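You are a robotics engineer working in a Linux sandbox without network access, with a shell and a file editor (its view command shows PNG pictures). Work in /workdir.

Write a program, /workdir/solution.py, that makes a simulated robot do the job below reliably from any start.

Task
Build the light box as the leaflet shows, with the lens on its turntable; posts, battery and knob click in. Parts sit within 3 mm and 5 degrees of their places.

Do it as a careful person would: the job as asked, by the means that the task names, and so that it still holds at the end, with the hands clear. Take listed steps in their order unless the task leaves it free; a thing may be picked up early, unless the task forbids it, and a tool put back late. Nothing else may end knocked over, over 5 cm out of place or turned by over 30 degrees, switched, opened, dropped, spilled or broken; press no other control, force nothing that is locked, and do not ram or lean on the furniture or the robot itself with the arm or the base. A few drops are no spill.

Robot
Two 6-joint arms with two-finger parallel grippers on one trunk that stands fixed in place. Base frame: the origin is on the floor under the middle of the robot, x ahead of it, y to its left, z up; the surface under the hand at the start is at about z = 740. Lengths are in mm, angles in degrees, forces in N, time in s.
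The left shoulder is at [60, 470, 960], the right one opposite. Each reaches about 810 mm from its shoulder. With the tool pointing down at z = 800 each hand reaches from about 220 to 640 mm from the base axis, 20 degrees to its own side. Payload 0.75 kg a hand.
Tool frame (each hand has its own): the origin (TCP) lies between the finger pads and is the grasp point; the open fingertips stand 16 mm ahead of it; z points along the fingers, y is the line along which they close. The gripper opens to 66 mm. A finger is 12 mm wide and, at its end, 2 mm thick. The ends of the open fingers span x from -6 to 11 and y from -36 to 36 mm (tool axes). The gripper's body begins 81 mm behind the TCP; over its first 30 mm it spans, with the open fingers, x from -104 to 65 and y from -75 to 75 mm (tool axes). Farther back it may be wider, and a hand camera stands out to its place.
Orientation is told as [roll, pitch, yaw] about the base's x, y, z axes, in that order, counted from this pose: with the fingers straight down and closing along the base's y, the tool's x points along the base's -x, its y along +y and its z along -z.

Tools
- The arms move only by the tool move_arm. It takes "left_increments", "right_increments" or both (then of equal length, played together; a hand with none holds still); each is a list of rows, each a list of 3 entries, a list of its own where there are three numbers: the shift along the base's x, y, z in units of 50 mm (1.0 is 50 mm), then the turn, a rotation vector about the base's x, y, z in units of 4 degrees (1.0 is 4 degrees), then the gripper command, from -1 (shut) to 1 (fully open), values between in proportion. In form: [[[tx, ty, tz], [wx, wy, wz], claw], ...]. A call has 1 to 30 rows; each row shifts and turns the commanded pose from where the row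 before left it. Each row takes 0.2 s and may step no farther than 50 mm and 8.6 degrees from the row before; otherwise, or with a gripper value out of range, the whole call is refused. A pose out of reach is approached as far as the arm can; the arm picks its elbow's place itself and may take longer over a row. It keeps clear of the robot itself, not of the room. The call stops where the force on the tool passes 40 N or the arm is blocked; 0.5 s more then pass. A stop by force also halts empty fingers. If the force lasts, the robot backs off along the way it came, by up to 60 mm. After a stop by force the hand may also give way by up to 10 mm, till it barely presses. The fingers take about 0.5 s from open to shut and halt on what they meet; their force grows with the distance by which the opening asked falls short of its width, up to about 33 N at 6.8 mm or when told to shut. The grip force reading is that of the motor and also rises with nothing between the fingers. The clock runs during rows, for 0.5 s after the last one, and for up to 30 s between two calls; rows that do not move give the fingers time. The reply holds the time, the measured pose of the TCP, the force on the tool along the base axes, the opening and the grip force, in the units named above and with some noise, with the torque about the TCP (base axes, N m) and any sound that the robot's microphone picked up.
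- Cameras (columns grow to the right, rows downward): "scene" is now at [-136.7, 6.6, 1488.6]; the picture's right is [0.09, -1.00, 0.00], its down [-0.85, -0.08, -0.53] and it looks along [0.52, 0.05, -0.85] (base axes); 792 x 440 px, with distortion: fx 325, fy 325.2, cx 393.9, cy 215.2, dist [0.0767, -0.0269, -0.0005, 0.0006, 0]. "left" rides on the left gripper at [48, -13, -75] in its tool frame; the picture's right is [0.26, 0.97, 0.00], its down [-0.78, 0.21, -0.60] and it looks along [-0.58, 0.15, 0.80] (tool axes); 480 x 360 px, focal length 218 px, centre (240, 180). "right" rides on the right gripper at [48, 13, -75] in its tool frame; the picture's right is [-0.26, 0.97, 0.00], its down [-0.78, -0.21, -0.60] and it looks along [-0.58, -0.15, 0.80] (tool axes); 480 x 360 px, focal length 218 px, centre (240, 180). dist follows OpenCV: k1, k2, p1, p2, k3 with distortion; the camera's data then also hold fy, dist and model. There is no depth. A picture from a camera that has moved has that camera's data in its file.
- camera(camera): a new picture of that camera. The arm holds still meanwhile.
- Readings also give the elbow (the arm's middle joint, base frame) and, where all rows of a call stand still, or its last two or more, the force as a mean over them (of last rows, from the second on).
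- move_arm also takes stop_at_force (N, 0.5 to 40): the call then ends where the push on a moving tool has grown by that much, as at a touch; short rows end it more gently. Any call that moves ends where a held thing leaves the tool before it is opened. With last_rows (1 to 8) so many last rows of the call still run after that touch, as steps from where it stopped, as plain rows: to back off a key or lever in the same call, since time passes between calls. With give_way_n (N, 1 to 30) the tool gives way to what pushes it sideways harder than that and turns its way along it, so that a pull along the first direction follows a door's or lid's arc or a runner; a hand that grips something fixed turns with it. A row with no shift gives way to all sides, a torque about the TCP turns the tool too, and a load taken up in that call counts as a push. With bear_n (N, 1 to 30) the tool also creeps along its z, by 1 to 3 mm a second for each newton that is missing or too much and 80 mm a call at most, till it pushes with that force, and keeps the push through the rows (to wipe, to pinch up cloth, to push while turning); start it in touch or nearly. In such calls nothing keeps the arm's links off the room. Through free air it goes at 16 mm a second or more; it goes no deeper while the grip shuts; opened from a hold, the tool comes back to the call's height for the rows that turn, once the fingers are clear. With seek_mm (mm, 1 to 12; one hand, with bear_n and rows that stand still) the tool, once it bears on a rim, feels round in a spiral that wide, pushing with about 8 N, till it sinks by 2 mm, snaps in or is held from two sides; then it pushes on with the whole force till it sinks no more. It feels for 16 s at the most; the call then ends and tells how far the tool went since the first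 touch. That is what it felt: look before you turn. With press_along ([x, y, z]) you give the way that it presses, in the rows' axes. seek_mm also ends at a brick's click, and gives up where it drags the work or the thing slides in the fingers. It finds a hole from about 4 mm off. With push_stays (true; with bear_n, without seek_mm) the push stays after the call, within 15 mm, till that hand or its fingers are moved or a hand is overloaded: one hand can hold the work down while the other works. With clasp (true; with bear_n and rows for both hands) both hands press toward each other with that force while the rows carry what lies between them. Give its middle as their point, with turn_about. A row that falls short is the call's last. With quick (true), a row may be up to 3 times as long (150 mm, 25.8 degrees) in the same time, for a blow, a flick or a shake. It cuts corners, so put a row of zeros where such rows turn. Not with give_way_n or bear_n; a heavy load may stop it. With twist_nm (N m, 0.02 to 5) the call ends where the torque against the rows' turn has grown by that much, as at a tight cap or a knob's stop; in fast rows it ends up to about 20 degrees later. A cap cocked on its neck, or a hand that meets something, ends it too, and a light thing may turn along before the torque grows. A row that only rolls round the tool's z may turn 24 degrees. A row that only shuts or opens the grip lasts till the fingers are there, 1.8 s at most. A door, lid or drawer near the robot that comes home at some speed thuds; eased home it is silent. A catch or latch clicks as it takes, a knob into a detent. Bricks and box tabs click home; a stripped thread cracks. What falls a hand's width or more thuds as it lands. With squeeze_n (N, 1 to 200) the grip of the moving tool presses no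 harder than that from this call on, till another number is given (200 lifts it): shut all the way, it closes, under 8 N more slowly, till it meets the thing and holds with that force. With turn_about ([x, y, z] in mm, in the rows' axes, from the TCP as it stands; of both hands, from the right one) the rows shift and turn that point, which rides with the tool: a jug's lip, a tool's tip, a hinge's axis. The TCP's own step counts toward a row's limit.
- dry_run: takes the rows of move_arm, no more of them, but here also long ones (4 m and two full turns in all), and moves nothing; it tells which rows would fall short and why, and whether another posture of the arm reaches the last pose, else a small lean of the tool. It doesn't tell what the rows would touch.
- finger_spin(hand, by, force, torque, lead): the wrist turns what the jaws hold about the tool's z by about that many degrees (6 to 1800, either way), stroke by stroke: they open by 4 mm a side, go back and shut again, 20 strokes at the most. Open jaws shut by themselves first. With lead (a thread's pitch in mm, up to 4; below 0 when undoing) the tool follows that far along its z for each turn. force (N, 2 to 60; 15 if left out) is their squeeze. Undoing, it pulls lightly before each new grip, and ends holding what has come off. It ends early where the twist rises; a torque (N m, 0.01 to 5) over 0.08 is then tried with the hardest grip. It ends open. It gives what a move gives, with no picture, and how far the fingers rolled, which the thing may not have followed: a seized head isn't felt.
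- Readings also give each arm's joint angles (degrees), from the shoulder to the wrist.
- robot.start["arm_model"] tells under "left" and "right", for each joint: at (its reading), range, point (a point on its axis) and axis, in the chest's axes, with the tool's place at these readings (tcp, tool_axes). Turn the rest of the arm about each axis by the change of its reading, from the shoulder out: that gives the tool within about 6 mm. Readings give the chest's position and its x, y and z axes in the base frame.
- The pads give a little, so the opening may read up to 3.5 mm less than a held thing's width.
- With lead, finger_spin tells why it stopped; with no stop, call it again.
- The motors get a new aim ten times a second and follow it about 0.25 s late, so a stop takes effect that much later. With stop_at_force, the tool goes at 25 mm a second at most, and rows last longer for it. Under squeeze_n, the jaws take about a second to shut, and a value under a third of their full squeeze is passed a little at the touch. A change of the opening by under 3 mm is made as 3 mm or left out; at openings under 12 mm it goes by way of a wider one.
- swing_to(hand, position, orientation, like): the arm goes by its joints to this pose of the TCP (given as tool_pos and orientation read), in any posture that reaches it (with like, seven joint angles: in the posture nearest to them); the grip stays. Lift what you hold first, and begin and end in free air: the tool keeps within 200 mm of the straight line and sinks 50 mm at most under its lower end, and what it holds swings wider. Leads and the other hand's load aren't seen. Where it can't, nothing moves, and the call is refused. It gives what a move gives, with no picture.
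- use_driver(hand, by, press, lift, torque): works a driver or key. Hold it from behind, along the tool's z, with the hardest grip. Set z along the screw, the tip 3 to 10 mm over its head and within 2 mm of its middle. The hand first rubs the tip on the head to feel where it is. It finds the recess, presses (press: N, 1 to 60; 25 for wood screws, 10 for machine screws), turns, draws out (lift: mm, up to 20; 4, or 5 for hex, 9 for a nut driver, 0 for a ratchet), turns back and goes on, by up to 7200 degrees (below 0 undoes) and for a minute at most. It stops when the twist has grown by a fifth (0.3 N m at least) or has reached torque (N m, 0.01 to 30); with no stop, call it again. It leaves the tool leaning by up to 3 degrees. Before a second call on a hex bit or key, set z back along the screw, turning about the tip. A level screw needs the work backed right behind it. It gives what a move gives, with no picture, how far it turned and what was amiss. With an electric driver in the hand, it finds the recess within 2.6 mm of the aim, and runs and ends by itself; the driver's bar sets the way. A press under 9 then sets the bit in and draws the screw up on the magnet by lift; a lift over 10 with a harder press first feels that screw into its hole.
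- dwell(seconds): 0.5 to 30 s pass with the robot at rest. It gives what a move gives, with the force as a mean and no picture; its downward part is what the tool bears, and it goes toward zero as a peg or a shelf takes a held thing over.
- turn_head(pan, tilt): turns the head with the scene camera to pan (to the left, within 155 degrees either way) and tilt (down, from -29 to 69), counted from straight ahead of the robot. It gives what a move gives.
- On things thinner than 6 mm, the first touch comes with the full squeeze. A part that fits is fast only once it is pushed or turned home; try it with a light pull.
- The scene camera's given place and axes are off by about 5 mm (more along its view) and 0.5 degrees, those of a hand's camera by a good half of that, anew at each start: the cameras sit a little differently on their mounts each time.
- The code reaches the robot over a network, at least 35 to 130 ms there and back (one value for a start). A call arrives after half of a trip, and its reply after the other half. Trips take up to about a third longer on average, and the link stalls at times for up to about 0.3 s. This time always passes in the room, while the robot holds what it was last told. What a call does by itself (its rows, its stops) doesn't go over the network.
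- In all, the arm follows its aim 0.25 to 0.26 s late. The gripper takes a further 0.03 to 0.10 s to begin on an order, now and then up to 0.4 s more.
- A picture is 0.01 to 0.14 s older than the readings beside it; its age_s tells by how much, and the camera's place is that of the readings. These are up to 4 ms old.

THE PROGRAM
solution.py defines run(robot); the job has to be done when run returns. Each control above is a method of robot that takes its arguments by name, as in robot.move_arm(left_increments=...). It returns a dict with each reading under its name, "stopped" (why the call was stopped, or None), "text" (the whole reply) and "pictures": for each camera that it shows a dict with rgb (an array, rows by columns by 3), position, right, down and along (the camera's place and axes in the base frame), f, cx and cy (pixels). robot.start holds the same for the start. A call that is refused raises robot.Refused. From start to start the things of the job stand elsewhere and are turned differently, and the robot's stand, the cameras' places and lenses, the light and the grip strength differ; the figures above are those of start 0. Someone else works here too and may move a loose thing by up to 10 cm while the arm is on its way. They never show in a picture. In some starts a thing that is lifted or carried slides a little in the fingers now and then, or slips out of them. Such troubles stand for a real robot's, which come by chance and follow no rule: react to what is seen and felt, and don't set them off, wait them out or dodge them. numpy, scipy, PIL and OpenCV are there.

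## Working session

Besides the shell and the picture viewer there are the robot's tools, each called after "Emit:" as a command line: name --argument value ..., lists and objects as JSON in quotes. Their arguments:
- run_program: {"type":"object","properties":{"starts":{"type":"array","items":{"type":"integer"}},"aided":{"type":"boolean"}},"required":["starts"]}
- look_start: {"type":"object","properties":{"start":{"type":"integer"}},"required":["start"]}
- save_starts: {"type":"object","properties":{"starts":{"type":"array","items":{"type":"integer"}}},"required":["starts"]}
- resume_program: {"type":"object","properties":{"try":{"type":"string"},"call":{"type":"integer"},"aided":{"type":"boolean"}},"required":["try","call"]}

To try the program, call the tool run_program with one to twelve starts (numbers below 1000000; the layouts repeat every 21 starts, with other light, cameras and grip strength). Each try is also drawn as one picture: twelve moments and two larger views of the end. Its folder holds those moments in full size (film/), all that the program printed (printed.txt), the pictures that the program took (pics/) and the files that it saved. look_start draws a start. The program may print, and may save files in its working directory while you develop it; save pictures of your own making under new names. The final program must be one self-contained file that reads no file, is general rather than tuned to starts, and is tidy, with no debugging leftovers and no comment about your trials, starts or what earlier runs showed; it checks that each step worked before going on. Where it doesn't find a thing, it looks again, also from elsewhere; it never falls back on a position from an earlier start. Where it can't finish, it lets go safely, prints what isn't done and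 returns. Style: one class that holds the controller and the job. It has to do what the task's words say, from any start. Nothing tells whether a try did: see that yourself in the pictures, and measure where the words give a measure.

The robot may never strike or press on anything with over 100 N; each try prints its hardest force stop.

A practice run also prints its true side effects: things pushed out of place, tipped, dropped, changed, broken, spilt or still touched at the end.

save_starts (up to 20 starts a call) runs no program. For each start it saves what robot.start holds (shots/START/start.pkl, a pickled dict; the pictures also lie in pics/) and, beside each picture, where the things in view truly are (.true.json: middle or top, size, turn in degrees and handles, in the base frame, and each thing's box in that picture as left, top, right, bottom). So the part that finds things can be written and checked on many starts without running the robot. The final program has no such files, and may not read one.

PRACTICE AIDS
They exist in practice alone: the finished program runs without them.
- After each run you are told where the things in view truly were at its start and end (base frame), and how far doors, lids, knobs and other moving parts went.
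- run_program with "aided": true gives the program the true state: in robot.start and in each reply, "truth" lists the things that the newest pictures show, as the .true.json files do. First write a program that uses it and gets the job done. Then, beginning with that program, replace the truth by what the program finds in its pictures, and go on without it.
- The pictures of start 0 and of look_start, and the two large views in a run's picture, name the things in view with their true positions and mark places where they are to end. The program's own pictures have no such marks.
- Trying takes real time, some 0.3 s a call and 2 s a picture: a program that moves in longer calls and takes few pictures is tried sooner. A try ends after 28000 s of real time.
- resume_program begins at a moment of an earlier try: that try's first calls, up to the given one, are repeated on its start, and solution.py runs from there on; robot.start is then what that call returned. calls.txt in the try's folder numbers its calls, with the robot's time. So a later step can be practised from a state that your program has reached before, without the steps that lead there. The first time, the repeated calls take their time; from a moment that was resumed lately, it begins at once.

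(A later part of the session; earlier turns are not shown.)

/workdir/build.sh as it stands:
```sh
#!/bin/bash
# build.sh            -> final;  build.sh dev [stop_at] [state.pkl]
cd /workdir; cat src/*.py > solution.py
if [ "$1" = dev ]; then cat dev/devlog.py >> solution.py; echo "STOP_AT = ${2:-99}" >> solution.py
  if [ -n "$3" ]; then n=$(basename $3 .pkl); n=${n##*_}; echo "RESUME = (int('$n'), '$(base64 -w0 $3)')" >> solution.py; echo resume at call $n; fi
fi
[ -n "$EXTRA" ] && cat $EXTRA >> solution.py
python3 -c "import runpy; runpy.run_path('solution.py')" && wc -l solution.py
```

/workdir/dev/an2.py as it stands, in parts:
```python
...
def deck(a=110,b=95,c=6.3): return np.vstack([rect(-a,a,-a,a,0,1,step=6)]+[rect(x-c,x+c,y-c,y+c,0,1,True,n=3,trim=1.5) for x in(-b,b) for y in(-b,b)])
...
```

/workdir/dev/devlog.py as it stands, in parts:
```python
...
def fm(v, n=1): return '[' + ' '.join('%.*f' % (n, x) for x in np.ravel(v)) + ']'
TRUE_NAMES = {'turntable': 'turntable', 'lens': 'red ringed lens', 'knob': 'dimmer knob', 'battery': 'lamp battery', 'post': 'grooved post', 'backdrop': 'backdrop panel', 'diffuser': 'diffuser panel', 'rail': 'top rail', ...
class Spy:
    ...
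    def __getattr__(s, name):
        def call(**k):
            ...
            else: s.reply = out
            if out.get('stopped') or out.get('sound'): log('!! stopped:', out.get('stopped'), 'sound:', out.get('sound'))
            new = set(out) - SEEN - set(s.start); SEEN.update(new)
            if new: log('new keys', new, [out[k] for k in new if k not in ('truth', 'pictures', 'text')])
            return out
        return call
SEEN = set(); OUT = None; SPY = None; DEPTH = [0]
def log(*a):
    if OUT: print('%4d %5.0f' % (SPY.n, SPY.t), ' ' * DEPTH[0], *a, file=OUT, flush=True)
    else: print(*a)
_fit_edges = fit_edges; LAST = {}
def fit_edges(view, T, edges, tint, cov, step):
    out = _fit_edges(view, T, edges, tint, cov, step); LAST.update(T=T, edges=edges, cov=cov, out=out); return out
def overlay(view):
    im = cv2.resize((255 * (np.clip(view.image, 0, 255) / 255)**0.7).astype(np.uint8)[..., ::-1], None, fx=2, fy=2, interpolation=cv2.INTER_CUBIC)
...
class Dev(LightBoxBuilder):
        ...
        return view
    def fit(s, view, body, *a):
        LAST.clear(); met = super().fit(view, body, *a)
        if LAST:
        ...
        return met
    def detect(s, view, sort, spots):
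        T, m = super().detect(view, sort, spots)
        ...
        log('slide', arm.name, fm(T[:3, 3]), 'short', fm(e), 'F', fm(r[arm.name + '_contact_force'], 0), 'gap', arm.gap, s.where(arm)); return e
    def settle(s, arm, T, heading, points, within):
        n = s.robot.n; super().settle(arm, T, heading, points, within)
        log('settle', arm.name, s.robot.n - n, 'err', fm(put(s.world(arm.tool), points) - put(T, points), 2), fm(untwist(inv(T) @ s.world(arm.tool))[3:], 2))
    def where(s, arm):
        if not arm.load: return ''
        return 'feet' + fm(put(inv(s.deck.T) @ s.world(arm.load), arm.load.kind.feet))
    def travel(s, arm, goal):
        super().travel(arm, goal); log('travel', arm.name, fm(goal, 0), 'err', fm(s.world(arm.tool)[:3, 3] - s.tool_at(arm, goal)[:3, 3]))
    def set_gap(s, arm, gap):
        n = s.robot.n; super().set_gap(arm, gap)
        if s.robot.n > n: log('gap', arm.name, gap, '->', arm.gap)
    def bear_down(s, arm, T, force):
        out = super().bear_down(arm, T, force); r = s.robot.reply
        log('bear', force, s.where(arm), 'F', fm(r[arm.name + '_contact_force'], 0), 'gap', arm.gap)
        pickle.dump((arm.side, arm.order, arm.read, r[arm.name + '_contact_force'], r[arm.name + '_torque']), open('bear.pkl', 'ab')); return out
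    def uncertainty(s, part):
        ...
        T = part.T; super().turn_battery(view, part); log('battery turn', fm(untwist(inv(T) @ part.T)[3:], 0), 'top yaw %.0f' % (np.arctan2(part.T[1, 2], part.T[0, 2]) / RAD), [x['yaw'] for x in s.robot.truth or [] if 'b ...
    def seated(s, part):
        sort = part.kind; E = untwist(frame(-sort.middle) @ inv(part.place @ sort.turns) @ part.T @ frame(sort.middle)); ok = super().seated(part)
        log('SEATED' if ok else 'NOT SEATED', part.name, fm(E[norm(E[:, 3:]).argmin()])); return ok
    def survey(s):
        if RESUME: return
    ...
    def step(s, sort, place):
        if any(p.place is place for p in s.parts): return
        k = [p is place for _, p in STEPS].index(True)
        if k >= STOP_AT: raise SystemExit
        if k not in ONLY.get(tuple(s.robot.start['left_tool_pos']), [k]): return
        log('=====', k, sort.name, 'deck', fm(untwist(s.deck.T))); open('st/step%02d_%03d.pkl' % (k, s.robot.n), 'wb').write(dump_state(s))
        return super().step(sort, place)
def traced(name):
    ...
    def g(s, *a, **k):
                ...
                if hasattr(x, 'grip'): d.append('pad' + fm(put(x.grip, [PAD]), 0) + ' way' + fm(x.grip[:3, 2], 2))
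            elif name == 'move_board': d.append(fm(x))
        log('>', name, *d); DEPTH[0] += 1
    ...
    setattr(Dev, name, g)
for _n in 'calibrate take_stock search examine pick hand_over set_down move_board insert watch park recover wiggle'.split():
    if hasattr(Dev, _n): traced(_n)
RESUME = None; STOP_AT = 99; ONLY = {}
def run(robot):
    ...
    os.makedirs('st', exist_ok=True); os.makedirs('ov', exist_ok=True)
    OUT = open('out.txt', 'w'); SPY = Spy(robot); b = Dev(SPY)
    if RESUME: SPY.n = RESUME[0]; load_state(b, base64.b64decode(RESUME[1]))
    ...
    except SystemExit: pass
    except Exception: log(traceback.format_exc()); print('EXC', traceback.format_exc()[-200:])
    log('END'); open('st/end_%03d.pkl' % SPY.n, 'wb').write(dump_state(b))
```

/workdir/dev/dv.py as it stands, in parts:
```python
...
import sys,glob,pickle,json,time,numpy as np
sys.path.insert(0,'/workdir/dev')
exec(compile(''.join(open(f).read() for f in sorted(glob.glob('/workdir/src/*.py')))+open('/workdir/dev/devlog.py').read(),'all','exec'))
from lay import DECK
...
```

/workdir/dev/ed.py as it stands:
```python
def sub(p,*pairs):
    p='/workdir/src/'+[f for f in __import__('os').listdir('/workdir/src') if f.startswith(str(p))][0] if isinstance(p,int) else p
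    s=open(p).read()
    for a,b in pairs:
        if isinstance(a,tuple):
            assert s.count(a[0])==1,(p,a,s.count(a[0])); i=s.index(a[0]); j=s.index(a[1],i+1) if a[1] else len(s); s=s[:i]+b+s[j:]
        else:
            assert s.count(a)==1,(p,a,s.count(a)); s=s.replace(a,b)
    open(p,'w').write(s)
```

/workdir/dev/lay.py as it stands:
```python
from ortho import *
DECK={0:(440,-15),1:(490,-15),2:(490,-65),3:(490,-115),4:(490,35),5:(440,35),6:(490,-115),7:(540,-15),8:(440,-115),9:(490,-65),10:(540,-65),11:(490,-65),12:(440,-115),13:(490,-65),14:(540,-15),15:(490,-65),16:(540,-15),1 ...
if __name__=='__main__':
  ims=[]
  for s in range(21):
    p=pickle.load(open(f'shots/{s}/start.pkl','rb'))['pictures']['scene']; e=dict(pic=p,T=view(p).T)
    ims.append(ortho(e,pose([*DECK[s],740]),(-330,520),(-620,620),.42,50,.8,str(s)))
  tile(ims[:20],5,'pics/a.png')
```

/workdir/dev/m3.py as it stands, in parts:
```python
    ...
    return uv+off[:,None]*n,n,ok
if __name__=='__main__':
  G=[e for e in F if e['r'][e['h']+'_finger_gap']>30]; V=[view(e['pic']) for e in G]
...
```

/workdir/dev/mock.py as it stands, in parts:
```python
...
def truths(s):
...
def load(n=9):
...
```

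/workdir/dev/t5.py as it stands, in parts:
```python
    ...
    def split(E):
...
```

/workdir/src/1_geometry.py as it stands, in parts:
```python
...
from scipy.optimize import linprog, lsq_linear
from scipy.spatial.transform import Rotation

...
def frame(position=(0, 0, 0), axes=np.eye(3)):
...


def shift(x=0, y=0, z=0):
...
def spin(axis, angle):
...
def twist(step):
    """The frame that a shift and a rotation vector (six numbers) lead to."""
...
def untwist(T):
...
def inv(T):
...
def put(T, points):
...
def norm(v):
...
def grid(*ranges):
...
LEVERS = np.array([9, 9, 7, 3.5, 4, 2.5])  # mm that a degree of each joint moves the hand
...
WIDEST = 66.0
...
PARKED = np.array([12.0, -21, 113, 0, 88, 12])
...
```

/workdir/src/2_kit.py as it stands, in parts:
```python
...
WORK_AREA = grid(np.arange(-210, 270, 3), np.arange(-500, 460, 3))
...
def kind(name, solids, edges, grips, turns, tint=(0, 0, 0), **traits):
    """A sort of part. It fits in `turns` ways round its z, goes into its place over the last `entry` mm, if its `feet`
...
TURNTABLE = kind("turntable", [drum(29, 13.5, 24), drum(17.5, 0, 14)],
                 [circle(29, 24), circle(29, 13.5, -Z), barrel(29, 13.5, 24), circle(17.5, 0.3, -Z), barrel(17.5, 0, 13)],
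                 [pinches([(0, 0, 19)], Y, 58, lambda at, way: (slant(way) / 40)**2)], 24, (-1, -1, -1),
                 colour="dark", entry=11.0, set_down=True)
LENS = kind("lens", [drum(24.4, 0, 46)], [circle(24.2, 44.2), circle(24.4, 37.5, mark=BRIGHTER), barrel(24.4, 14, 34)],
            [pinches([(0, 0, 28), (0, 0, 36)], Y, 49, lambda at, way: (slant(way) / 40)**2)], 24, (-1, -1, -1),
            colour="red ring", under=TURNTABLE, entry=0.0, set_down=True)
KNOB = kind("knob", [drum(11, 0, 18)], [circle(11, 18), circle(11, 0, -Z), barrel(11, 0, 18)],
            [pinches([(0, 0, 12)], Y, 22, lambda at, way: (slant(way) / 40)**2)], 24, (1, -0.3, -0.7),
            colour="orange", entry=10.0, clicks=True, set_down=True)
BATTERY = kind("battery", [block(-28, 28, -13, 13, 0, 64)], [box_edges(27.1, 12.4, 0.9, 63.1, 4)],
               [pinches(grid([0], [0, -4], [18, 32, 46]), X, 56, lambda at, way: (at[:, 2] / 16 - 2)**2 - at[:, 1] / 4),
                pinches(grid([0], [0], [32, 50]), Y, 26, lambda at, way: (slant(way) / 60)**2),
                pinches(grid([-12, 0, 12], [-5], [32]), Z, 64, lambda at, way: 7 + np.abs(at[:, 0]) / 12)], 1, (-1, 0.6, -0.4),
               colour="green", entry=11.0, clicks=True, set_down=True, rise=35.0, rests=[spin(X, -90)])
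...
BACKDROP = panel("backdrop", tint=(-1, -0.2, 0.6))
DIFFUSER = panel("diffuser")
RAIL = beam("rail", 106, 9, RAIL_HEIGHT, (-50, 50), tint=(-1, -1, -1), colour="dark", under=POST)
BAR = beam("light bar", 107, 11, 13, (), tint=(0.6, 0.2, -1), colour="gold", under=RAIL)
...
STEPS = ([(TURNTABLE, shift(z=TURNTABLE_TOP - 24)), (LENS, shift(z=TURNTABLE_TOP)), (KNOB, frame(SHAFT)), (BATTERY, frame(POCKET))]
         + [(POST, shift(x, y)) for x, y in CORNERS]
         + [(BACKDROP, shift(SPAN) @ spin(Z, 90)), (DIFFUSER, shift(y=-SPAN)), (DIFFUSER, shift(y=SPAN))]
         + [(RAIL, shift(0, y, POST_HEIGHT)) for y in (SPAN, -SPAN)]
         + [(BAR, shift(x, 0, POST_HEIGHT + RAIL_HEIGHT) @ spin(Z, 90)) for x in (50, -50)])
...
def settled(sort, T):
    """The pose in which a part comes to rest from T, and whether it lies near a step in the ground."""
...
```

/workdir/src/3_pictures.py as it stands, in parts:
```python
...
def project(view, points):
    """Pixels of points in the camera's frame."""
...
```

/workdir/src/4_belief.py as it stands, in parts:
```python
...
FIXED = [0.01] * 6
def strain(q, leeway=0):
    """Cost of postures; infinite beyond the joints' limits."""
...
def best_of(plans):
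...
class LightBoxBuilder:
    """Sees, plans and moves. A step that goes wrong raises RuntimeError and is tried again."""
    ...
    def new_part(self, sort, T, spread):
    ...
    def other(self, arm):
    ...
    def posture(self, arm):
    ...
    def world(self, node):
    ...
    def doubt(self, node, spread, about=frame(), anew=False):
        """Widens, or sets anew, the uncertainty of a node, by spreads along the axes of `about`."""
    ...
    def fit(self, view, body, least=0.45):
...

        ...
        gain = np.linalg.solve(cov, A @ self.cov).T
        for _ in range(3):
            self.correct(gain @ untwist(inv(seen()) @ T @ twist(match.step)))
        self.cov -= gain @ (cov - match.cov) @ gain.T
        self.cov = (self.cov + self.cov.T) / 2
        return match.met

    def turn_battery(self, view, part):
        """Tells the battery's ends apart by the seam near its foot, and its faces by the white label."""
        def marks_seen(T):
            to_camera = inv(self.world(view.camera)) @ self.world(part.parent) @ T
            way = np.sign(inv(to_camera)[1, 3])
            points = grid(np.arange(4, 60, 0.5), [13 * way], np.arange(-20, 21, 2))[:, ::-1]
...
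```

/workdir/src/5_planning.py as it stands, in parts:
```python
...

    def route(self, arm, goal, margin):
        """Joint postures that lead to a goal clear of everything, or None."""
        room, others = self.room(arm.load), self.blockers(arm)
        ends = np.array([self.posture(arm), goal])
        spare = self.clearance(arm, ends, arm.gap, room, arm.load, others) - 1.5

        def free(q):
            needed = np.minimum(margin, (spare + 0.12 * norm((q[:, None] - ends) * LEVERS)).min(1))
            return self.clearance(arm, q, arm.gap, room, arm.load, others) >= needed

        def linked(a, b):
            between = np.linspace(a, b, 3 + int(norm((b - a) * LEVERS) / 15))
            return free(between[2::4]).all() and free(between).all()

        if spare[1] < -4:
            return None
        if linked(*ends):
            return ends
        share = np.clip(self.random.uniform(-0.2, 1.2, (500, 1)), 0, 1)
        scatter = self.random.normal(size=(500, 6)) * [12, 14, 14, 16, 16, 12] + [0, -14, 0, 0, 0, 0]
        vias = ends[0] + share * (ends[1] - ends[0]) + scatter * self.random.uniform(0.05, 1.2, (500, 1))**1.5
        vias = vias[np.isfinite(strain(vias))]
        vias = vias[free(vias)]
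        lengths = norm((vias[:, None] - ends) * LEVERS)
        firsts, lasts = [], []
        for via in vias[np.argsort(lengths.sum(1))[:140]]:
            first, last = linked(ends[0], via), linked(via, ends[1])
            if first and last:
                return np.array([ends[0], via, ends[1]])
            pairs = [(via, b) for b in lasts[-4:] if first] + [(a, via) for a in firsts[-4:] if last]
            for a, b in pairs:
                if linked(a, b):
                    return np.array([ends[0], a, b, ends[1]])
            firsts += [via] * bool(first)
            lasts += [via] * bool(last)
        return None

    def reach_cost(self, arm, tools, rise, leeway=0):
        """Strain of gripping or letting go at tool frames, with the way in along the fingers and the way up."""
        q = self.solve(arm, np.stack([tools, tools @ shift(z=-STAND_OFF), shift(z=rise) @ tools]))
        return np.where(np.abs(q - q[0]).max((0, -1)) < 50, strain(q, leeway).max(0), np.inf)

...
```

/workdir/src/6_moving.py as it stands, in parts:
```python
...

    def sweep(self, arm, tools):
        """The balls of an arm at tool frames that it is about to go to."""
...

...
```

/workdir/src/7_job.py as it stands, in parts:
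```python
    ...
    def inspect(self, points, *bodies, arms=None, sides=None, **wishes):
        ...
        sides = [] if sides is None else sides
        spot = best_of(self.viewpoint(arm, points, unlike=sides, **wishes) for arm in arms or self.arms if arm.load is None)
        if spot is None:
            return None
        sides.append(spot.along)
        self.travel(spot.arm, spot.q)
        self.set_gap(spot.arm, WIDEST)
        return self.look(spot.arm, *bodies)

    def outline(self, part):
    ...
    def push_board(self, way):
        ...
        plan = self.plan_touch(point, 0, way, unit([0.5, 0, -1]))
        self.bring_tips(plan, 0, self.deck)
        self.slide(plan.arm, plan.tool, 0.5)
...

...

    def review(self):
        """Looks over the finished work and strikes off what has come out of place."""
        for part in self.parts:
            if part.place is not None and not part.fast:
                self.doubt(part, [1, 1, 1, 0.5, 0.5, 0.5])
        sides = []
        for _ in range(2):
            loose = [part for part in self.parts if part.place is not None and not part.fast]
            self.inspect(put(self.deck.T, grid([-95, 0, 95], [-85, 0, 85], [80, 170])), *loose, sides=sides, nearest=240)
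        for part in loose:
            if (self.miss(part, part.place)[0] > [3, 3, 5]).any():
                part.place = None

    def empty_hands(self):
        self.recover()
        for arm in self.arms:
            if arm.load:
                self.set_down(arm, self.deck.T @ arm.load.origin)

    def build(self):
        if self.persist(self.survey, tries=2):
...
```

```bash
cd /workdir/dev; cat > /tmp/e3.py <<'E'
import sys; sys.path.insert(0,'/workdir/dev')
from ed import sub
sub(7,(("    def review(","    def empty_hands"),
'''    def review(self):
        """Looks over the finished work and strikes off what has come out of place."""
        def astray(part):
            return (self.miss(part, part.place)[0] > [3, 3, 5]).any()

        lying, sides, seen = [part for part in self.parts if part.place is not None and not part.fast], [], False
        for part in lying:
            self.doubt(part, [1, 1, 1, 0.5, 0.5, 0.5])
        for _ in range(2):
            view = self.inspect(put(self.deck.T, grid([-95, 0, 95], [-85, 0, 85], [80, 170])), *lying, sides=sides, nearest=240)
            seen = seen | (np.array(view.met if view else [0] * len(lying)) > 0)
        for part, found in zip(lying, seen):
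            if astray(part) or not found:
                part.T = self.miss(part, part.place)[1]
                self.doubt(part, [2, 2, 2, 1, 1, 1], anew=True)
                view = self.inspect(self.outline(part), part, nearest=part.kind.nearest)
                if view and view.met[0] and astray(part):
                    part.place = None

'''))
sub('/workdir/dev/devlog.py',
("            if out.get('stopped') or out.get('sound'): log('!! stopped:', out.get('stopped'), 'sound:', out.get('sound'))\n            new = set(out) - SEEN - set(s.start); SEEN.update(new)\n            if new: log('new keys', new, [out[k] for k in new if k not in ('truth', 'pictures', 'text')])\n",
"            if out.get('stopped') or out.get('heard'): log('!!', str(out.get('stopped') or '')[:110], out.get('heard') or '')\n            if time.time() - T0 > 60 * MINUTES or s.n > 1100: log('GUARD'); raise SystemExit\n"),
("SEEN = set();","T0 = time.time(); MINUTES = 95;"),
(("_fit_edges = fit_edges","def overlay"),""),
(("    def fit(s","    def detect"),
'''    def match(s, view, body, T, cov):
        m = super().match(view, body, T, cov); m.T, m.prior = T, cov; MATCHES.append(m); return m
    def fit(s, view, body, *a):
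        MATCHES.clear(); met = super().fit(view, body, *a); m = next((m for m in MATCHES if m.met == met), MATCHES[0])
        if m.met:
            e = s.edges_in_view(view, body, m.T @ twist(m.step)); chi = m.step @ np.linalg.solve(m.prior, m.step)
            view.dots.append((project(view, put(m.T @ twist(m.step), e[:, :3])), (0, 255, 0) if met else (0, 0, 255)))
            if OUT: cv2.imwrite('ov/%03d.jpg' % view.n, overlay(view))
            t = ''
            if s.robot.truth and body.name in TRUE_NAMES:
                c = put(s.world(body), [body.kind.middle])[0]; T = [x for x in s.robot.truth if x['name'] == TRUE_NAMES[body.name]]
                D = [x for x in s.robot.truth if x['name'] == 'light box deck']
                if D: s.bias = put(inv(s.deck.T), [[0, 0, 0]])[0] * 0; s.true_deck = frame(D[0]['centre']) @ spin(Z, D[0]['yaw']) @ shift(0, 22.5, 4)
                if T and hasattr(s, 'true_deck'):
                    c = put(s.true_deck @ inv(s.deck.T), [c])[0] - [0, 0, 6.75 * (body.kind is TURNTABLE)]
                    x = min(T, key=lambda x: norm(x['centre'] - c)); t = 'err' + fm(c - x['centre']) + ' t%s' % x.get('tilt')
            log('fit', view.camera.name, body.name, 'n%d met%.2f%s%s chi%.0f' % (len(e), m.met, '' if met else ' REJECT', ' BOLD(%.2f)' % MATCHES[0].met if m is not MATCHES[0] else '', chi), fm(m.step), 'sd' + fm(np.sqrt(np.diag(m.cov)), 2), t)
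        elif body is not s.deck: log('fit', view.camera.name, body.name, 'UNSEEN')
        return met
    def send(s, arm, orders):
        before = arm.order, arm.read; out = super().send(arm, orders)
        if OUT: pickle.dump((s.robot.n, s.robot.t, arm.side, before, np.array(orders), arm.read, s.robot.reply[arm.name + '_contact_force'], arm.load and arm.load.name, sys._getframe(1).f_code.co_name, sys._getframe(2).f_code.co_name), open('moves.pkl', 'ab'))
        return out
    def creep(s, arm, T, heading, points, trust):
        super().creep(arm, T, heading, points, trust)
        log('creep', arm.name, 'err', fm(put(s.world(arm.tool), points) - put(T, points)), 'F', fm(s.robot.reply[arm.name + '_contact_force'], 0), s.where(arm))
    def shove(s, arm, way, force, free=0):
        T = s.world(arm.tool); super().shove(arm, way, force, free)
        log('shove', fm(way), 'gone', fm((s.world(arm.tool) - T)[:3, 3]), 'F', fm(s.robot.reply[arm.name + '_contact_force'], 0))
    def plan_board(s, steps):
        t = time.process_time(); g = super().plan_board(steps); log('plan_board', fm(g), 'cpu%.0f' % (time.process_time() - t)); return g
'''),
(("    def settle(s","    def where"),""),
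("        pickle.dump((arm.side, arm.order, arm.read, r[arm.name + '_contact_force'], r[arm.name + '_torque']), open('bear.pkl', 'ab')); return out","        return out"),
(("    def seated(s","    def survey"),
'''    def measure(s, part):
        super().measure(part); place = min((p for k, p in STEPS if k is part.kind), key=lambda p: norm((p - part.T)[:3, 3]))
        log('MEASURED', part.name, fm(s.miss(part, place)[0]), 'sure', part.sure, 'clicked', s.clicked)
    def persist(s, action, *a, **k):
        ok = super().persist(action, *a, **k)
        if not ok: log('## GAVE UP', getattr(action, '__name__', ''))
        if not ok and action == s.step and any(a[0] is x for x in (KNOB, BATTERY, LENS, BACKDROP, DIFFUSER, BAR)) and GO_ON:
            s.persist(s.empty_hands, tries=2); s.skipped = getattr(s, 'skipped', []) + [a[1]]; return not any(arm.load for arm in s.arms)
        return ok
'''),
("        if any(p.place is place for p in s.parts): return\n","        if any(p is place for p in getattr(s, 'skipped', [])): return\n"),
("        log('=====', k, sort.name, 'deck', fm(untwist(s.deck.T))); open(","        log('=====', k, sort.name, 'deck', fm(untwist(s.deck.T)))\n        if OUT: open("),
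("calibrate take_stock search examine pick hand_over set_down move_board insert watch park recover wiggle","calibrate take_stock search examine pick hand_over set_down draw_board push_board press_top insert review recover empty_hands"),
("            elif name == 'move_board': d.append(fm(x))","            elif name.endswith('board'): d.append(fm(x))"),
("RESUME = None;","MATCHES = []; GO_ON = True; RESUME = None;"),
("    OUT = open('out.txt', 'w');","    OUT = open('out.txt', 'w'); globals()['print'] = lambda *a, file=None, **k: __import__('builtins').print(*a, file=file or OUT, flush=True);"),
("log(traceback.format_exc()); print('EXC', traceback.format_exc()[-200:])","log('EXC', traceback.format_exc())"),
)
E
python3 /tmp/e3.py
cat > sim.py <<'E'
"""kinematic dry run of the whole job: sim.py layouts..."""
from dv import *
import dv, mock
K={'turntable':TURNTABLE,'red ringed lens':LENS,'dimmer knob':KNOB,'lamp battery':BATTERY,'top rail':RAIL,'light bar':BAR}
class Fake:
    class Refused(Exception): pass
    def __init__(s,n):
        s.start=pickle.load(open(f'/workdir/shots/{n}/start.pkl','rb')); s.n=0; s.t=0; s.truth=None; s.reply=dict(s.start); s.b=None
    def turn_head(s,**k): pass
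    def move_arm(s,**k):
        (name,rows),=k.items(); name=name.split('_')[0]; arm=[a for a in s.b.arms if a.name==name][0]
        assert len(rows)<=30
        for by,turn,claw in rows: assert norm(np.array(by))<=1 and norm(np.array(turn))*4<=8.6,(by,turn)
        s.n+=1; s.t+=.2*len(rows)+.6; s.pending=arm,claw
        return dict(s.reply,stopped=None)
class Sim(Dev):
    def take_readings(s,reply):
        if not hasattr(s.robot,'pending'): return super().take_readings(reply)
    def send(s,arm,orders):
        if sys._getframe(1).f_code.co_name=='bear_down': s.clicked=True
        LightBoxBuilder.send(s,arm,orders); arm.read=arm.aim.copy(); arm.gap=max((arm.claw+1)*33,arm.width-.6 if arm.claw==-1 and sys._getframe(3).f_code.co_name!='bring_tips' else 0)
    def find_deck(s): s.deck.T=shift(*DECK[s.n%21],768)
    def take_picture(s,arm=None): s.robot.t+=.1; s.robot.pics+=1; return Record(arm=arm)
    def mask_fingers(s,view):
        if hasattr(view,'free'): super().mask_fingers(view)
    def fit(s,view,body,*a): s.cov[body.at]*=.2; s.cov[:,body.at]*=.2; return .9
    def uncertainty(s,part): return .4
    def turn_battery(s,v,p): pass
    def forget(s,part): super().forget(part); s.hid.append(part)
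    def spot(s,view,sort,spots=WORK_AREA):
        c=[p for p in s.hid if p.kind is sort and norm(spots-put(p.T,[sort.middle])[0,:2]).min()<5]
        if not c: return None
        s.hid=[p for p in s.hid if p is not c[0]]; return s.new_part(sort,c[0].T,FIXED)
    def shove(s,arm,way,force,free=0):
        before=s.deck.T; super().shove(arm,way,force,free)
        for p in s.hid+s.parts:
            if put(p.T,[p.kind.middle])[0,0]>200 or put(p.T,[p.kind.middle])[0,1]<-400: p.T=inv(s.deck.T)@before@p.T
def go(n):
    r=Fake(n); r.pics=0; b=Sim(r); r.b=b; b.n=n; b.hid=[]; lines=[]
    dv.log=lambda *a: lines.append('%4d %5.0f '%(r.n,r.t)+' '*DEPTH[0]+' '.join(map(str,a))); dv.print=dv.log
    for t in mock.truths(n):
        k=K.get(t['name'])
        if k:
            T=shift(t['centre'][0]-DECK[n%21][0],t['centre'][1]-DECK[n%21][1],0)@spin(Z,t['yaw']+(90 if k is RAIL else -90 if k is BATTERY else 0))@k.rests[0]@frame(-k.middle)
            b.hid.append(Record(kind=k,T=settled(k,T)[0]))
    if not any(p.kind is KNOB for p in b.hid): b.hid.append(Record(kind=KNOB,T=shift(150,-170,-20)))
    t=time.time()
    try: b.build()
    except Exception: lines.append('EXC '+traceback.format_exc())
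    open(f'/tmp/sim{n}.txt','w').write('\n'.join(lines)+'\n')
    import re
    o=''
    for l in lines:
        w=l.split()
        if '=====' in l: o+=' |'+w[3]
        elif '> pick' in l: o+=' '+w[4][4:].split('.')[0]
        elif '> insert' in l: o+=w[4][0]
        elif '> hand_over' in l: o+='H'
        elif '> set_down' in l: o+='S'
        elif '_board' in l and '>' in l: o+=' '+w[3][:4]+re.sub(r'\.\d','',w[4]+','+w[5])
        elif '##' in l or 'EXC' in l: o+=' '+l[10:].strip()[-400:]
    sys.stdout.write(f'{n} t{r.t:.0f} calls{r.n} pics{r.pics} cpu{time.time()-t:.0f}{o} {lines[-1][10:40]}\n'); sys.stdout.flush()
if __name__=='__main__':
    for a in sys.argv[1:]: go(int(a))
E
cd ..; ./build.sh dev; cd dev; export OMP_NUM_THREADS=1 OPENBLAS_NUM_THREADS=1; (timeout 550 python3 sim.py 0 2 &  timeout 550 python3 sim.py 7 9; wait)
```

```text
1987 solution.py
0 t90 calls32 pics17 cpu18 |0 1r ## TROUBLE no free way for the left arm |0r ## TROUBLE no free way for the left arm |0r ## TROUBLE no free way for the left arm |0r ## TROUBLE no free way for the left arm |0r ## TROUBLE no free way for the left arm ## GAVE UP stepS  Not done: turntable, lens, kn
7 t832 calls381 pics160 cpu35 |0 1r |1 1r |2 draw[-162,0 5l |3 draw[25,-0 3r |4 draw[37,-0 1r |5 1l |6 1l |7 1l |8 4l |9 6Hr |10 1l |11 7r |12 2r |13 3r |14 2r push[100,-0  The light box is built.
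2 t873 calls400 pics163 cpu43 |0 1r |1 0r |2 draw[-112,0 4r |3 draw[0,35 6Hr |4 draw[62,-35 1r |5 1r |6 1l |7 1l |8 5l |9 7Hr |10 1l |11 4r |12 2r |13 3r |14 2r push[50,-0  The light box is built.
9 t895 calls405 pics162 cpu47 |0 1r |1 0r |2 draw[-112,35 7S 2r |3 13Hr |4 draw[62,-35 1r |5 1r |6 1l |7 1l |8 5l |9 7Hr |10 1l |11 4r |12 2r |13 2r |14 2r push[50,0 ## TROUBLE the left arm can't get clear  The light box is built.
```

```bash
cd /workdir/dev; sed -n '14,30p' /tmp/sim0.txt | cut -c1-150; tail -22 /tmp/sim9.txt | cut -c1-150
```

```text
  13    56 > examine turntable
  14    59  travel right [63 38 92 -24 88 37] err [0.0 0.0 0.0]
  14    59 > pick  cost1.1 pad[0 -0 19] way[-0.13 0.03 -0.99]
  15    62  travel right [41 10 128 0 34 -1] err [0.0 0.0 0.0]
  16    63  slide right [314.6 -246.3 808.1] short [0.0 -0.0 0.0] F [-0 -1 0] gap 66.0 
  17    65  creep right err [0.0 0.0 0.0] F [-0 -1 0] 
  18    66  slide right [317.7 -243.5 776.4] short [-0.0 0.0 0.0] F [-0 -1 0] gap 66.0 
  19    67  gap right 0 -> 57.4
  20    68  slide right [317.7 -243.5 801.4] short [0.0 -0.0 0.0] F [-0 -1 0] gap 57.4 feet[-124.0 -230.0 5.0]
  20    69 > insert right
  21    72  travel right [50 54 50 -1 69 6] err [0.0 0.0 0.0]
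  21    72  ## TROUBLE no free way for the left arm
  21    72 Trouble: no free way for the left arm.
  21    72 > recover
  21    72 ===== 0 turntable deck [440.0 -15.0 768.0 0.0 0.0 0.0]
  21    72 > insert right
  22    73  travel right [50 54 50 -1 69 6] err [0.0 0.0 0.0]
 389   857  creep right err [0.0 -0.0 0.0 0.0 -0.0 0.0] F [-1 1 -0] feet[-50.0 -95.0 150.5 -50.0 95.0 150.5]
 391   858  gap right 38.0 -> 38.0
 392   860  slide right [390.0 -61.5 982.5] short [0.0 -0.0 0.0] F [-1 1 -0] gap 38.0 
 392   861 MEASURED light bar [0.0 -1.5 0.0] sure True clicked False
 392   861 > review
 393   863  travel right [63 21 73 -33 82 -46] err [0.0 0.0 0.0]
 394   864  gap right 66.0 -> 66.0
 395   868  travel left [36 25 83 42 46 -142] err [0.0 0.0 0.0]
 395   868 > empty_hands
 395   868  > recover
 395   868 > push_board [50.0 0.0 0.0]
 396   869  gap left 0 -> 0.0
 399   882  travel left [74 53 62 -33 60 89] err [0.0 0.0 0.0]
 400   883  slide left [315.2 -55.0 785.3] short [0.0 -0.0 0.0] F [-0 0 0] gap 2.4 
 401   885  slide left [315.2 -55.0 773.3] short [0.0 -0.0 0.0] F [-0 0 0] gap 2.4 
 402   887  shove [50.0 0.0 0.0] gone [58.0 0.0 0.0] F [-0 0 0]
 404   889  slide left [358.2 -55.0 798.3] short [0.0 0.0 0.0] F [-0 0 0] gap 2.4 
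 404   889 > take_stock
 404   889  ## TROUBLE the left arm can't get clear
 404   889 Trouble: the left arm can't get clear.
 404   889 > recover
 405   895 The light box is built.
```

```bash
cd /workdir/dev; cat > r2.py <<'E'
import sim
from sim import *
def route(s,arm,goal,margin):
    p=LightBoxBuilder.route(s,arm,goal,margin)
    if p is None:
        ends=np.array([s.posture(arm),goal]); room=s.room(arm.load)
        sys.stdout.write(f"FAIL {arm.name} m{margin} {fm(ends,0)} room{fm(s.clearance(arm,ends,arm.gap,room,arm.load))} all{fm(s.clearance(arm,ends,arm.gap,room,arm.load,s.blockers(arm)))} other{fm(s.posture(s.other(arm)),0)}\n")
    return p
Sim.route=route
for a in sys.argv[1:]: go(int(a))
E
export OMP_NUM_THREADS=1 OPENBLAS_NUM_THREADS=1; (python3 r2.py 0 | head -4 | cut -c1-200 & python3 r2.py 9 | cut -c1-200; wait)
```

```text
FAIL left m22 [12 -21 113 0 88 12 84 65 36 -56 86 140] room[108.9 33.0] all[108.9 33.0] other[50 54 50 -1 69 6]
FAIL left m12 [12 -21 113 0 88 12 84 65 36 -56 86 140] room[108.9 33.0] all[108.9 33.0] other[50 54 50 -1 69 6]
FAIL left m5 [12 -21 113 0 88 12 84 65 36 -56 86 140] room[108.9 33.0] all[108.9 33.0] other[50 54 50 -1 69 6]
FAIL left m22 [12 -21 113 0 88 12 84 65 36 -56 86 140] room[108.9 33.0] all[108.9 33.0] other[50 54 50 -1 69 6]
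FAIL left m22 [12 -21 113 0 88 12 72 32 113 -108 51 45] room[108.9 27.6] all[108.9 27.6] other[43 53 51 0 69 -2]
FAIL left m12 [12 -21 113 0 88 12 72 32 113 -108 51 45] room[108.9 27.6] all[108.9 27.6] other[43 53 51 0 69 -2]
FAIL left m22 [70 43 82 -76 39 144 8 63 39 36 70 -119] room[52.8 21.8] all[29.0 21.8] other[43 48 49 0 76 -2]
FAIL left m22 [50 63 35 -32 81 2 12 -21 113 0 88 12] room[25.3 108.9] all[25.3 108.9] other[12 -21 113 0 88 12]
FAIL right m22 [12 -21 113 0 88 12 43 50 53 0 70 -2] room[108.9 7.9] all[108.9 7.9] other[12 -21 113 0 88 12]
FAIL right m12 [12 -21 113 0 88 12 43 50 53 0 70 -2] room[108.9 7.9] all[108.9 7.9] other[12 -21 113 0 88 12]
FAIL right m22 [49 45 63 -15 89 -39 54 46 60 -0 74 -6] room[16.5 8.1] all[16.5 8.1] other[12 -21 113 0 88 12]
FAIL right m22 [47 49 54 -0 77 -13 12 -21 113 0 88 12] room[7.1 108.9] all[7.1 108.9] other[12 -21 113 0 88 12]
FAIL left m22 [36 25 83 42 46 -142 74 53 62 -33 60 89] room[32.6 12.2] all[32.6 12.2] other[63 21 73 -33 82 -46]
FAIL left m22 [69 56 56 -32 61 83 12 -21 113 0 88 12] room[20.3 108.9] all[20.3 108.9] other[12 -21 113 0 88 12]
FAIL left m12 [69 56 56 -32 61 83 12 -21 113 0 88 12] room[20.3 108.9] all[20.3 108.9] other[12 -21 113 0 88 12]
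FAIL left m5 [69 56 56 -32 61 83 12 -21 113 0 88 12] room[20.3 108.9] all[20.3 108.9] other[12 -21 113 0 88 12]
FAIL left m0 [69 56 56 -32 61 83 12 -21 113 0 88 12] room[20.3 108.9] all[20.3 108.9] other[12 -21 113 0 88 12]
FAIL left m22 [69 56 56 -32 61 83 12 -21 113 0 88 12] room[20.3 108.9] all[20.3 108.9] other[12 -21 113 0 88 12]
FAIL left m12 [69 56 56 -32 61 83 12 -21 113 0 88 12] room[20.3 108.9] all[20.3 108.9] other[12 -21 113 0 88 12]
9 t895 calls405 pics162 cpu49 |0 1r |1 0r |2 draw[-112,35 7S 2r |3 13Hr |4 draw[62,-35 1r |5 1r |6 1l |7 1l |8 5l |9 7Hr |10 1l |11 4r |12 2r |13 2r |14 2r push[50,0 ## TROUBLE the left arm can't get 
```

```bash
cd /workdir/dev; cat > /tmp/e4.py <<'E'
import sys; sys.path.insert(0,'/workdir/dev')
from ed import sub
sub(1,("from scipy.spatial","from scipy.sparse.csgraph import dijkstra\nfrom scipy.spatial"))
sub(5,(("    def route(","    def reach_cost"),
'''    def route(self, arm, goal, margin):
        """Joint postures that lead to a goal clear of everything, or None."""
        room, others = self.room(arm.load), self.blockers(arm)
        ends = np.array([self.posture(arm), goal])
        spare = self.clearance(arm, ends, arm.gap, room, arm.load, others) - 1.5

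        def excess(q):
            needed = np.minimum(margin, (spare + 0.1 * norm((q[:, None] - ends) * LEVERS)).min(1))
            return self.clearance(arm, q, arm.gap, room, arm.load, others) - needed

        def linked(a, b):
            between = np.linspace(a, b, 3 + int(norm((b - a) * LEVERS) / 12))
            return (excess(between[2::5]) >= 0).all() and (excess(between) >= 0).all()

        if spare[1] < -4:
            return None
        if linked(*ends):
            return ends
        vias = self.detours(arm, ends)
        vias = np.vstack([ends, vias[excess(vias) > 0][:260]])
        lengths = norm((vias[:, None] - vias) * LEVERS)
        tight = 25 / (np.clip(excess(vias), 0, 80) + 8)
        weights, tested = lengths * (1 + lengths / 500) * (1 + tight + tight[:, None]) + 30, set()
        for _ in range(200):
            onward = dijkstra(weights, indices=1, return_predecessors=True)[1]
            if onward[0] < 0:
                return None
            path = [0]
            while path[-1] != 1:
                path.append(onward[path[-1]])
            blocked = [(a, b) for a, b in zip(path, path[1:]) if (a, b) not in tested and not linked(vias[a], vias[b])]
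            tested.update(zip(path, path[1:]))
            for a, b in blocked:
                weights[a, b] = weights[b, a] = 0
            if not blocked:
                kept = [0]
                while kept[-1] < len(path) - 1:
                    kept.append(next(k for k in range(len(path) - 1, kept[-1], -1)
                                     if k == kept[-1] + 1 or linked(vias[path[kept[-1]]], vias[path[k]])))
                return vias[path][kept]
        return None

    def detours(self, arm, ends):
        """Postures worth passing between two others: drawn back and up from either, or raised from the way between."""
        count = 200
        scale = self.random.uniform(0.05, 1, (count, 1))**1.5
        up, back = 260 * scale.T * self.random.uniform(0, 1, (2, count))**2
        tools = shift(z=up) @ self.tool_at(arm, ends)[np.arange(count) % 2] @ shift(z=-back)
        drawn = self.solve(arm, tools @ twist(self.random.normal(size=(count, 6)) * scale * [25, 25, 25, 12, 12, 12]))
        between = ends[0] + np.clip(self.random.uniform(-0.2, 1.2, (count, 1)), 0, 1) * (ends[1] - ends[0])
        raised = between + 1.3 * scale * (self.random.normal(size=(count, 6)) * [12, 14, 14, 16, 16, 12] + [0, -20, 0, 0, 0, 0])
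        vias = self.random.permutation(np.vstack([drawn, raised]))
        return vias[np.isfinite(strain(vias))]

'''))
sub(7,('''        spot = best_of(self.viewpoint(arm, points, unlike=sides, **wishes) for arm in arms or self.arms if arm.load is None)
        if spot is None:
            return None
        sides.append(spot.along)
        self.travel(spot.arm, spot.q)
        self.set_gap(spot.arm, WIDEST)
        return self.look(spot.arm, *bodies)
''','''        for _ in range(3):
            spot = best_of(self.viewpoint(arm, points, unlike=sides, **wishes) for arm in arms or self.arms if arm.load is None)
            if spot is None:
                return None
            sides.append(spot.along)
            if (path := self.way_to(spot.arm, spot.q, (22, 14))) is not None:
                self.follow(spot.arm, path[1:])
                self.set_gap(spot.arm, WIDEST)
                return self.look(spot.arm, *bodies)
        return None
'''))
sub(6,(("    def travel(","    def sweep"),
'''    def way_to(self, arm, goal, margins):
        """A route with the widest margin that can be had; the other arm makes way where it must."""
        other = self.other(arm)
        path = self.route(arm, goal, margins[0])
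        if path is None and goal is not PARKED and other.load is None and not self.parked(other):
            self.park(other)
            path = self.route(arm, goal, margins[0])
        for margin in margins[1:]:
            path = self.route(arm, goal, margin) if path is None else path
        return path

    def travel(self, arm, goal):
        path = self.way_to(arm, goal, (22, 14, 8, 4))
        if path is None:
            raise RuntimeError(f"no free way for the {arm.name} arm")
        self.follow(arm, path[1:])

    def parked(self, arm):
        return np.abs(self.posture(arm) - PARKED).max() < 5

    def park(self, *arms):
        for arm in sorted(arms, key=lambda arm: -self.world(arm.tool)[2, 3]):
            if not self.parked(arm):
                self.travel(arm, PARKED)

'''))
sub('/workdir/dev/devlog.py',(("    def travel(s","    def set_gap"),
'''    def way_to(s, arm, goal, margins):
        p = super().way_to(arm, goal, margins); log('way', arm.name, 'PARK' if goal is PARKED else fm(goal, 0), None if p is None else len(p)); return p
'''))
E
python3 /tmp/e4.py; export OMP_NUM_THREADS=1 OPENBLAS_NUM_THREADS=1; (timeout 570 python3 r2.py 0 1 3 4 5 6 8 10 11 12 > /tmp/a.txt & timeout 570 python3 r2.py 9 13 14 15 16 17 18 19 20 > /tmp/b.txt; wait); grep -h FAIL /tmp/a.txt /tmp/b.txt | awk '{print $3}' | sort | uniq -c; grep -hv FAIL /tmp/a.txt /tmp/b.txt | cut -c1-330
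```

```text
      1 m14
     14 m22
0 t819 calls377 pics157 cpu18 |0 1r |1 0r |2 draw[-62,35 2r |3 14Hr |4 draw[62,-35 1r |5 1l |6 1l |7 1l |8 4l |9 6Hr |10 1l |11 7r |12 2r |13 3r |14 2r  The light box is built.
1 t831 calls381 pics159 cpu29 |0 1l |1 1r |2 draw[-112,35 4l |3 8Hl |4 draw[62,-35 1r |5 1l |6 1l |7 1l |8 4l |9 6Hr |10 1l |11 7r |12 2r |13 3r |14 2r push[50,0  The light box is built.
3 t832 calls404 pics168 cpu29 |0 1r |1 0r |2 draw[-50,0 2r |3 30S 30S 30S 4r |4 1r |5 1r |6 1r |7 1l |8 7Hr |9 7Hr |10 2l |11 3r |12 2r |13 2r |14 2r push[50,-0  The light box is built.
4 t887 calls394 pics163 cpu20 |0 1l |1 1r |2 draw[-112,0 2r |3 draw[0,35 9Hr |4 draw[62,-35 1r |5 1l |6 1l |7 1l |8 3l |9 5l |10 0l |11 9Hl |12 2r |13 5r |14 2r push[50,0  The light box is built.
5 t743 calls342 pics146 cpu14 |0 1r |1 1r |2 3l |3 3r |4 1r |5 1l |6 1l |7 1l |8 3l |9 5l |10 0l |11 9Hl |12 2r |13 5r |14 2r  The light box is built.
6 t855 calls403 pics166 cpu23 |0 1r |1 0r |2 draw[-50,0 4r |3 draw[-62,35 6Hr |4 draw[62,-35 1r |5 1r |6 1r |7 1l |8 7Hr |9 7Hr |10 2l |11 3r |12 2r |13 2r |14 2r push[50,0  The light box is built.
8 t694 calls332 pics144 cpu19 |0 0r |1 0r |2 |2 |2 |2 |2 ## GAVE UP step |3 4r |4 1r |5 1r |6 1r |7 1l |8 7Hr |9 7Hr |10 2l |11 3r |12 2r |13 2r |14 2r  Not done: knob.
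10 t776 calls360 pics153 cpu14 |0 1r |1 0r |2 draw[-100,0 2r |3 7r |4 1r |5 1r |6 1l |7 1l |8 5l |9 7Hr |10 1l |11 4r |12 2r |13 3r |14 2r push[100,-0  The light box is built.
11 t838 calls386 pics161 cpu25 |0 1r |1 0r |2 draw[-50,0 3r |3 30S 30S 4r |4 1r |5 1r |6 1l |7 1l |8 5l |9 7Hr |10 1l |11 4r |12 2r |13 3r |14 2r push[50,-0  The light box is built.
12 t733 calls350 pics149 cpu13 |0 0r |1 0r |2 2r |3 3r |4 1r |5 1r |6 1r |7 1l |8 7Hr |9 7Hr |10 2l |11 3r |12 3r |13 2r |14 2r  The light box is built.
9 t900 calls404 pics163 cpu28 |0 1r |1 0r |2 draw[-112,35 7S 2r |3 13Hr |4 draw[62,-35 1r |5 1r |6 1l |7 1l |8 5l |9 7Hr |10 1l |11 4r |12 2r |13 2r |14 2r push[50,0  The light box is built.
13 t868 calls394 pics163 cpu22 |0 1r |1 0r |2 draw[-112,0 3r |3 draw[25,0 14Hr |4 draw[37,-0 1r |5 1r |6 1l |7 1l |8 5l |9 7Hr |10 1l |11 4r |12 2r |13 3r |14 2r push[50,-0  The light box is built.
14 t888 calls410 pics167 cpu23 |0 1r |1 1r |2 draw[-100,0 6S 2r |3 draw[-37,-0 6Hr |4 draw[37,0 1r |5 1l |6 1l |7 1l |8 4l |9 6Hr |10 1l |11 7r |12 2r |13 3r |14 2r push[100,-0  The light box is built.
15 t842 calls383 pics160 cpu18 |0 1r |1 0r |2 draw[-112,0 7r |3 draw[25,0 4r |4 draw[37,-0 1r |5 1r |6 1l |7 1l |8 5l |9 7Hr |10 1l |11 4r |12 2r |13 3r |14 2r push[50,-0  The light box is built.
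16 t864 calls399 pics165 cpu25 |0 1r |1 1r |2 draw[-100,0 6l |3 30S 30S 29S 3r |4 1r |5 1l |6 1l |7 1l |8 4l |9 6Hr |10 1l |11 7r |12 2r |13 3r |14 2r push[100,-0  The light box is built.
17 t772 calls356 pics150 cpu22 |0 0r |1 0r |2 4r |3 29S 4r |4 1r |5 1r |6 1r |7 1l |8 3r |9 7Hr |10 4l |11 2r |12 2r |13 2r |14 2r  The light box is built.
18 t834 calls385 pics161 cpu19 |0 1r |1 0r |2 draw[-62,0 3r |3 draw[-0,35 6Hr |4 draw[62,-35 1r |5 1l |6 1l |7 1l |8 4l |9 6Hr |10 1l |11 7r |12 2r |13 3r |14 2r  The light box is built.
19 t776 calls358 pics152 cpu45 |0 2r |1 1r |2 draw[-100,0 |2 |2 |2 |2 ## GAVE UP step |3 9S 3r |4 1r |5 1r |6 1l |7 1l |8 5l |9 7Hr |10 1l |11 4r |12 2r |13 3r |14 2r push[100,0  Not done: knob.
20 t782 calls360 pics153 cpu14 |0 1r |1 0r |2 draw[-50,0 3r |3 3r |4 1r |5 1r |6 1r |7 1l |8 3r |9 7Hr |10 4l |11 2r |12 2r |13 2r |14 2r push[50,0  The light box is built.
```

```bash
cd /workdir/dev; grep -n -A14 "===== 2" /tmp/sim8.txt | head -30 | cut -c1-140; grep -A12 "> hand_over" /tmp/sim1.txt | grep -v creep | cut -c1-140 | head -24
```

```text
57:  46   116 ===== 2 knob deck [440.0 -115.0 768.0 0.0 0.0 0.0]
58-  46   116 > examine knob
59-  46   116  way right [49 52 52 -28 39 -75] 3
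60-  48   122  gap right 66.0 -> 66.0
61-  48   122 > examine battery
62-  48   122  way right [40 47 64 -21 60 22] 2
63-  49   127 plan_board [440.0 -115.0] cpu1
64-  49   127 Trouble: the knob is out of reach.
65-  49   127 > recover
66:  49   127 ===== 2 knob deck [440.0 -115.0 768.0 0.0 0.0 0.0]
67-  49   127 plan_board [440.0 -115.0] cpu1
68-  49   127 Trouble: the knob is out of reach.
69-  49   127 > recover
70:  49   127 ===== 2 knob deck [440.0 -115.0 768.0 0.0 0.0 0.0]
71-  49   127 plan_board [440.0 -115.0] cpu1
72-  49   127 Trouble: the knob is out of reach.
73-  49   127 > recover
74:  49   127 ===== 2 knob deck [440.0 -115.0 768.0 0.0 0.0 0.0]
75-  49   127 plan_board [440.0 -115.0] cpu1
76-  49   127 Trouble: the knob is out of reach.
77-  49   127 > recover
78:  49   127 ===== 2 knob deck [440.0 -115.0 768.0 0.0 0.0 0.0]
79-  49   127 plan_board [440.0 -115.0] cpu1
80-  49   127 Trouble: the knob is out of reach.
81-  49   127 ## GAVE UP step
82-  49   127 > empty_hands
83-  49   127  > recover
84-  49   127 ===== 3 battery deck [440.0 -115.0 768.0 0.0 0.0 0.0]
85-  49   127 plan_board [440.0 -115.0] cpu1
86-  49   127 > pick  cost4.9 pad[0 -4 46] way[-0.00 0.79 -0.61]
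  91   226 > hand_over right  cost4.1 pad[0 0 46] way[0.00 -0.61 -0.79]
  91   226  way right [21 23 107 84 97 -130] 3
  93   233  gap left 66.0 -> 66.0
  93   233  way left [68 27 58 -8 51 11] 3
  96   242  slide left [315.8 -115.5 1075.3] short [0.0 -0.0 0.0] F [0 0 0] gap 66.0 
  98   245  slide left [327.1 -135.0 1052.7] short [0.0 0.0 0.0] F [0 0 0] gap 66.0 
  99   246  gap left 0 -> 55.4
 101   247  gap right 66.0 -> 66.0
 102   249  slide right [357.9 -188.3 1019.6] short [-0.0 -0.0 -0.0] F [-0 0 -1] gap 66.0 
 102   250 > insert left
 102   250  way left [52 59 44 29 50 -51] 5
 103   255  way right [23 45 77 43 78 -78] 4
--
 233   518 > hand_over left  cost3.1 pad[24 0 125] way[-0.71 0.00 -0.71]
 233   518  way left [55 16 67 13 70 -26] 3
 235   523  gap right 19.0 -> 19.0
 235   523  way right [41 9 78 40 71 115] 3
 238   533  slide right [339.6 -54.6 1113.0] short [0.0 0.0 0.0] F [-0 0 -1] gap 19.0 
 240   536  slide right [335.7 -32.3 1090.4] short [0.0 0.0 -0.0] F [-0 0 -1] gap 19.0 
 241   537  gap right 0 -> 2.4
 243   539  gap left 19.0 -> 19.0
 244   541  slide left [323.8 35.4 1135.0] short [0.0 -0.0 0.0] F [0 0 0] gap 19.0 
 244   541 > insert right
 244   541  way right [60 12 88 -44 62 -105] 3
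```

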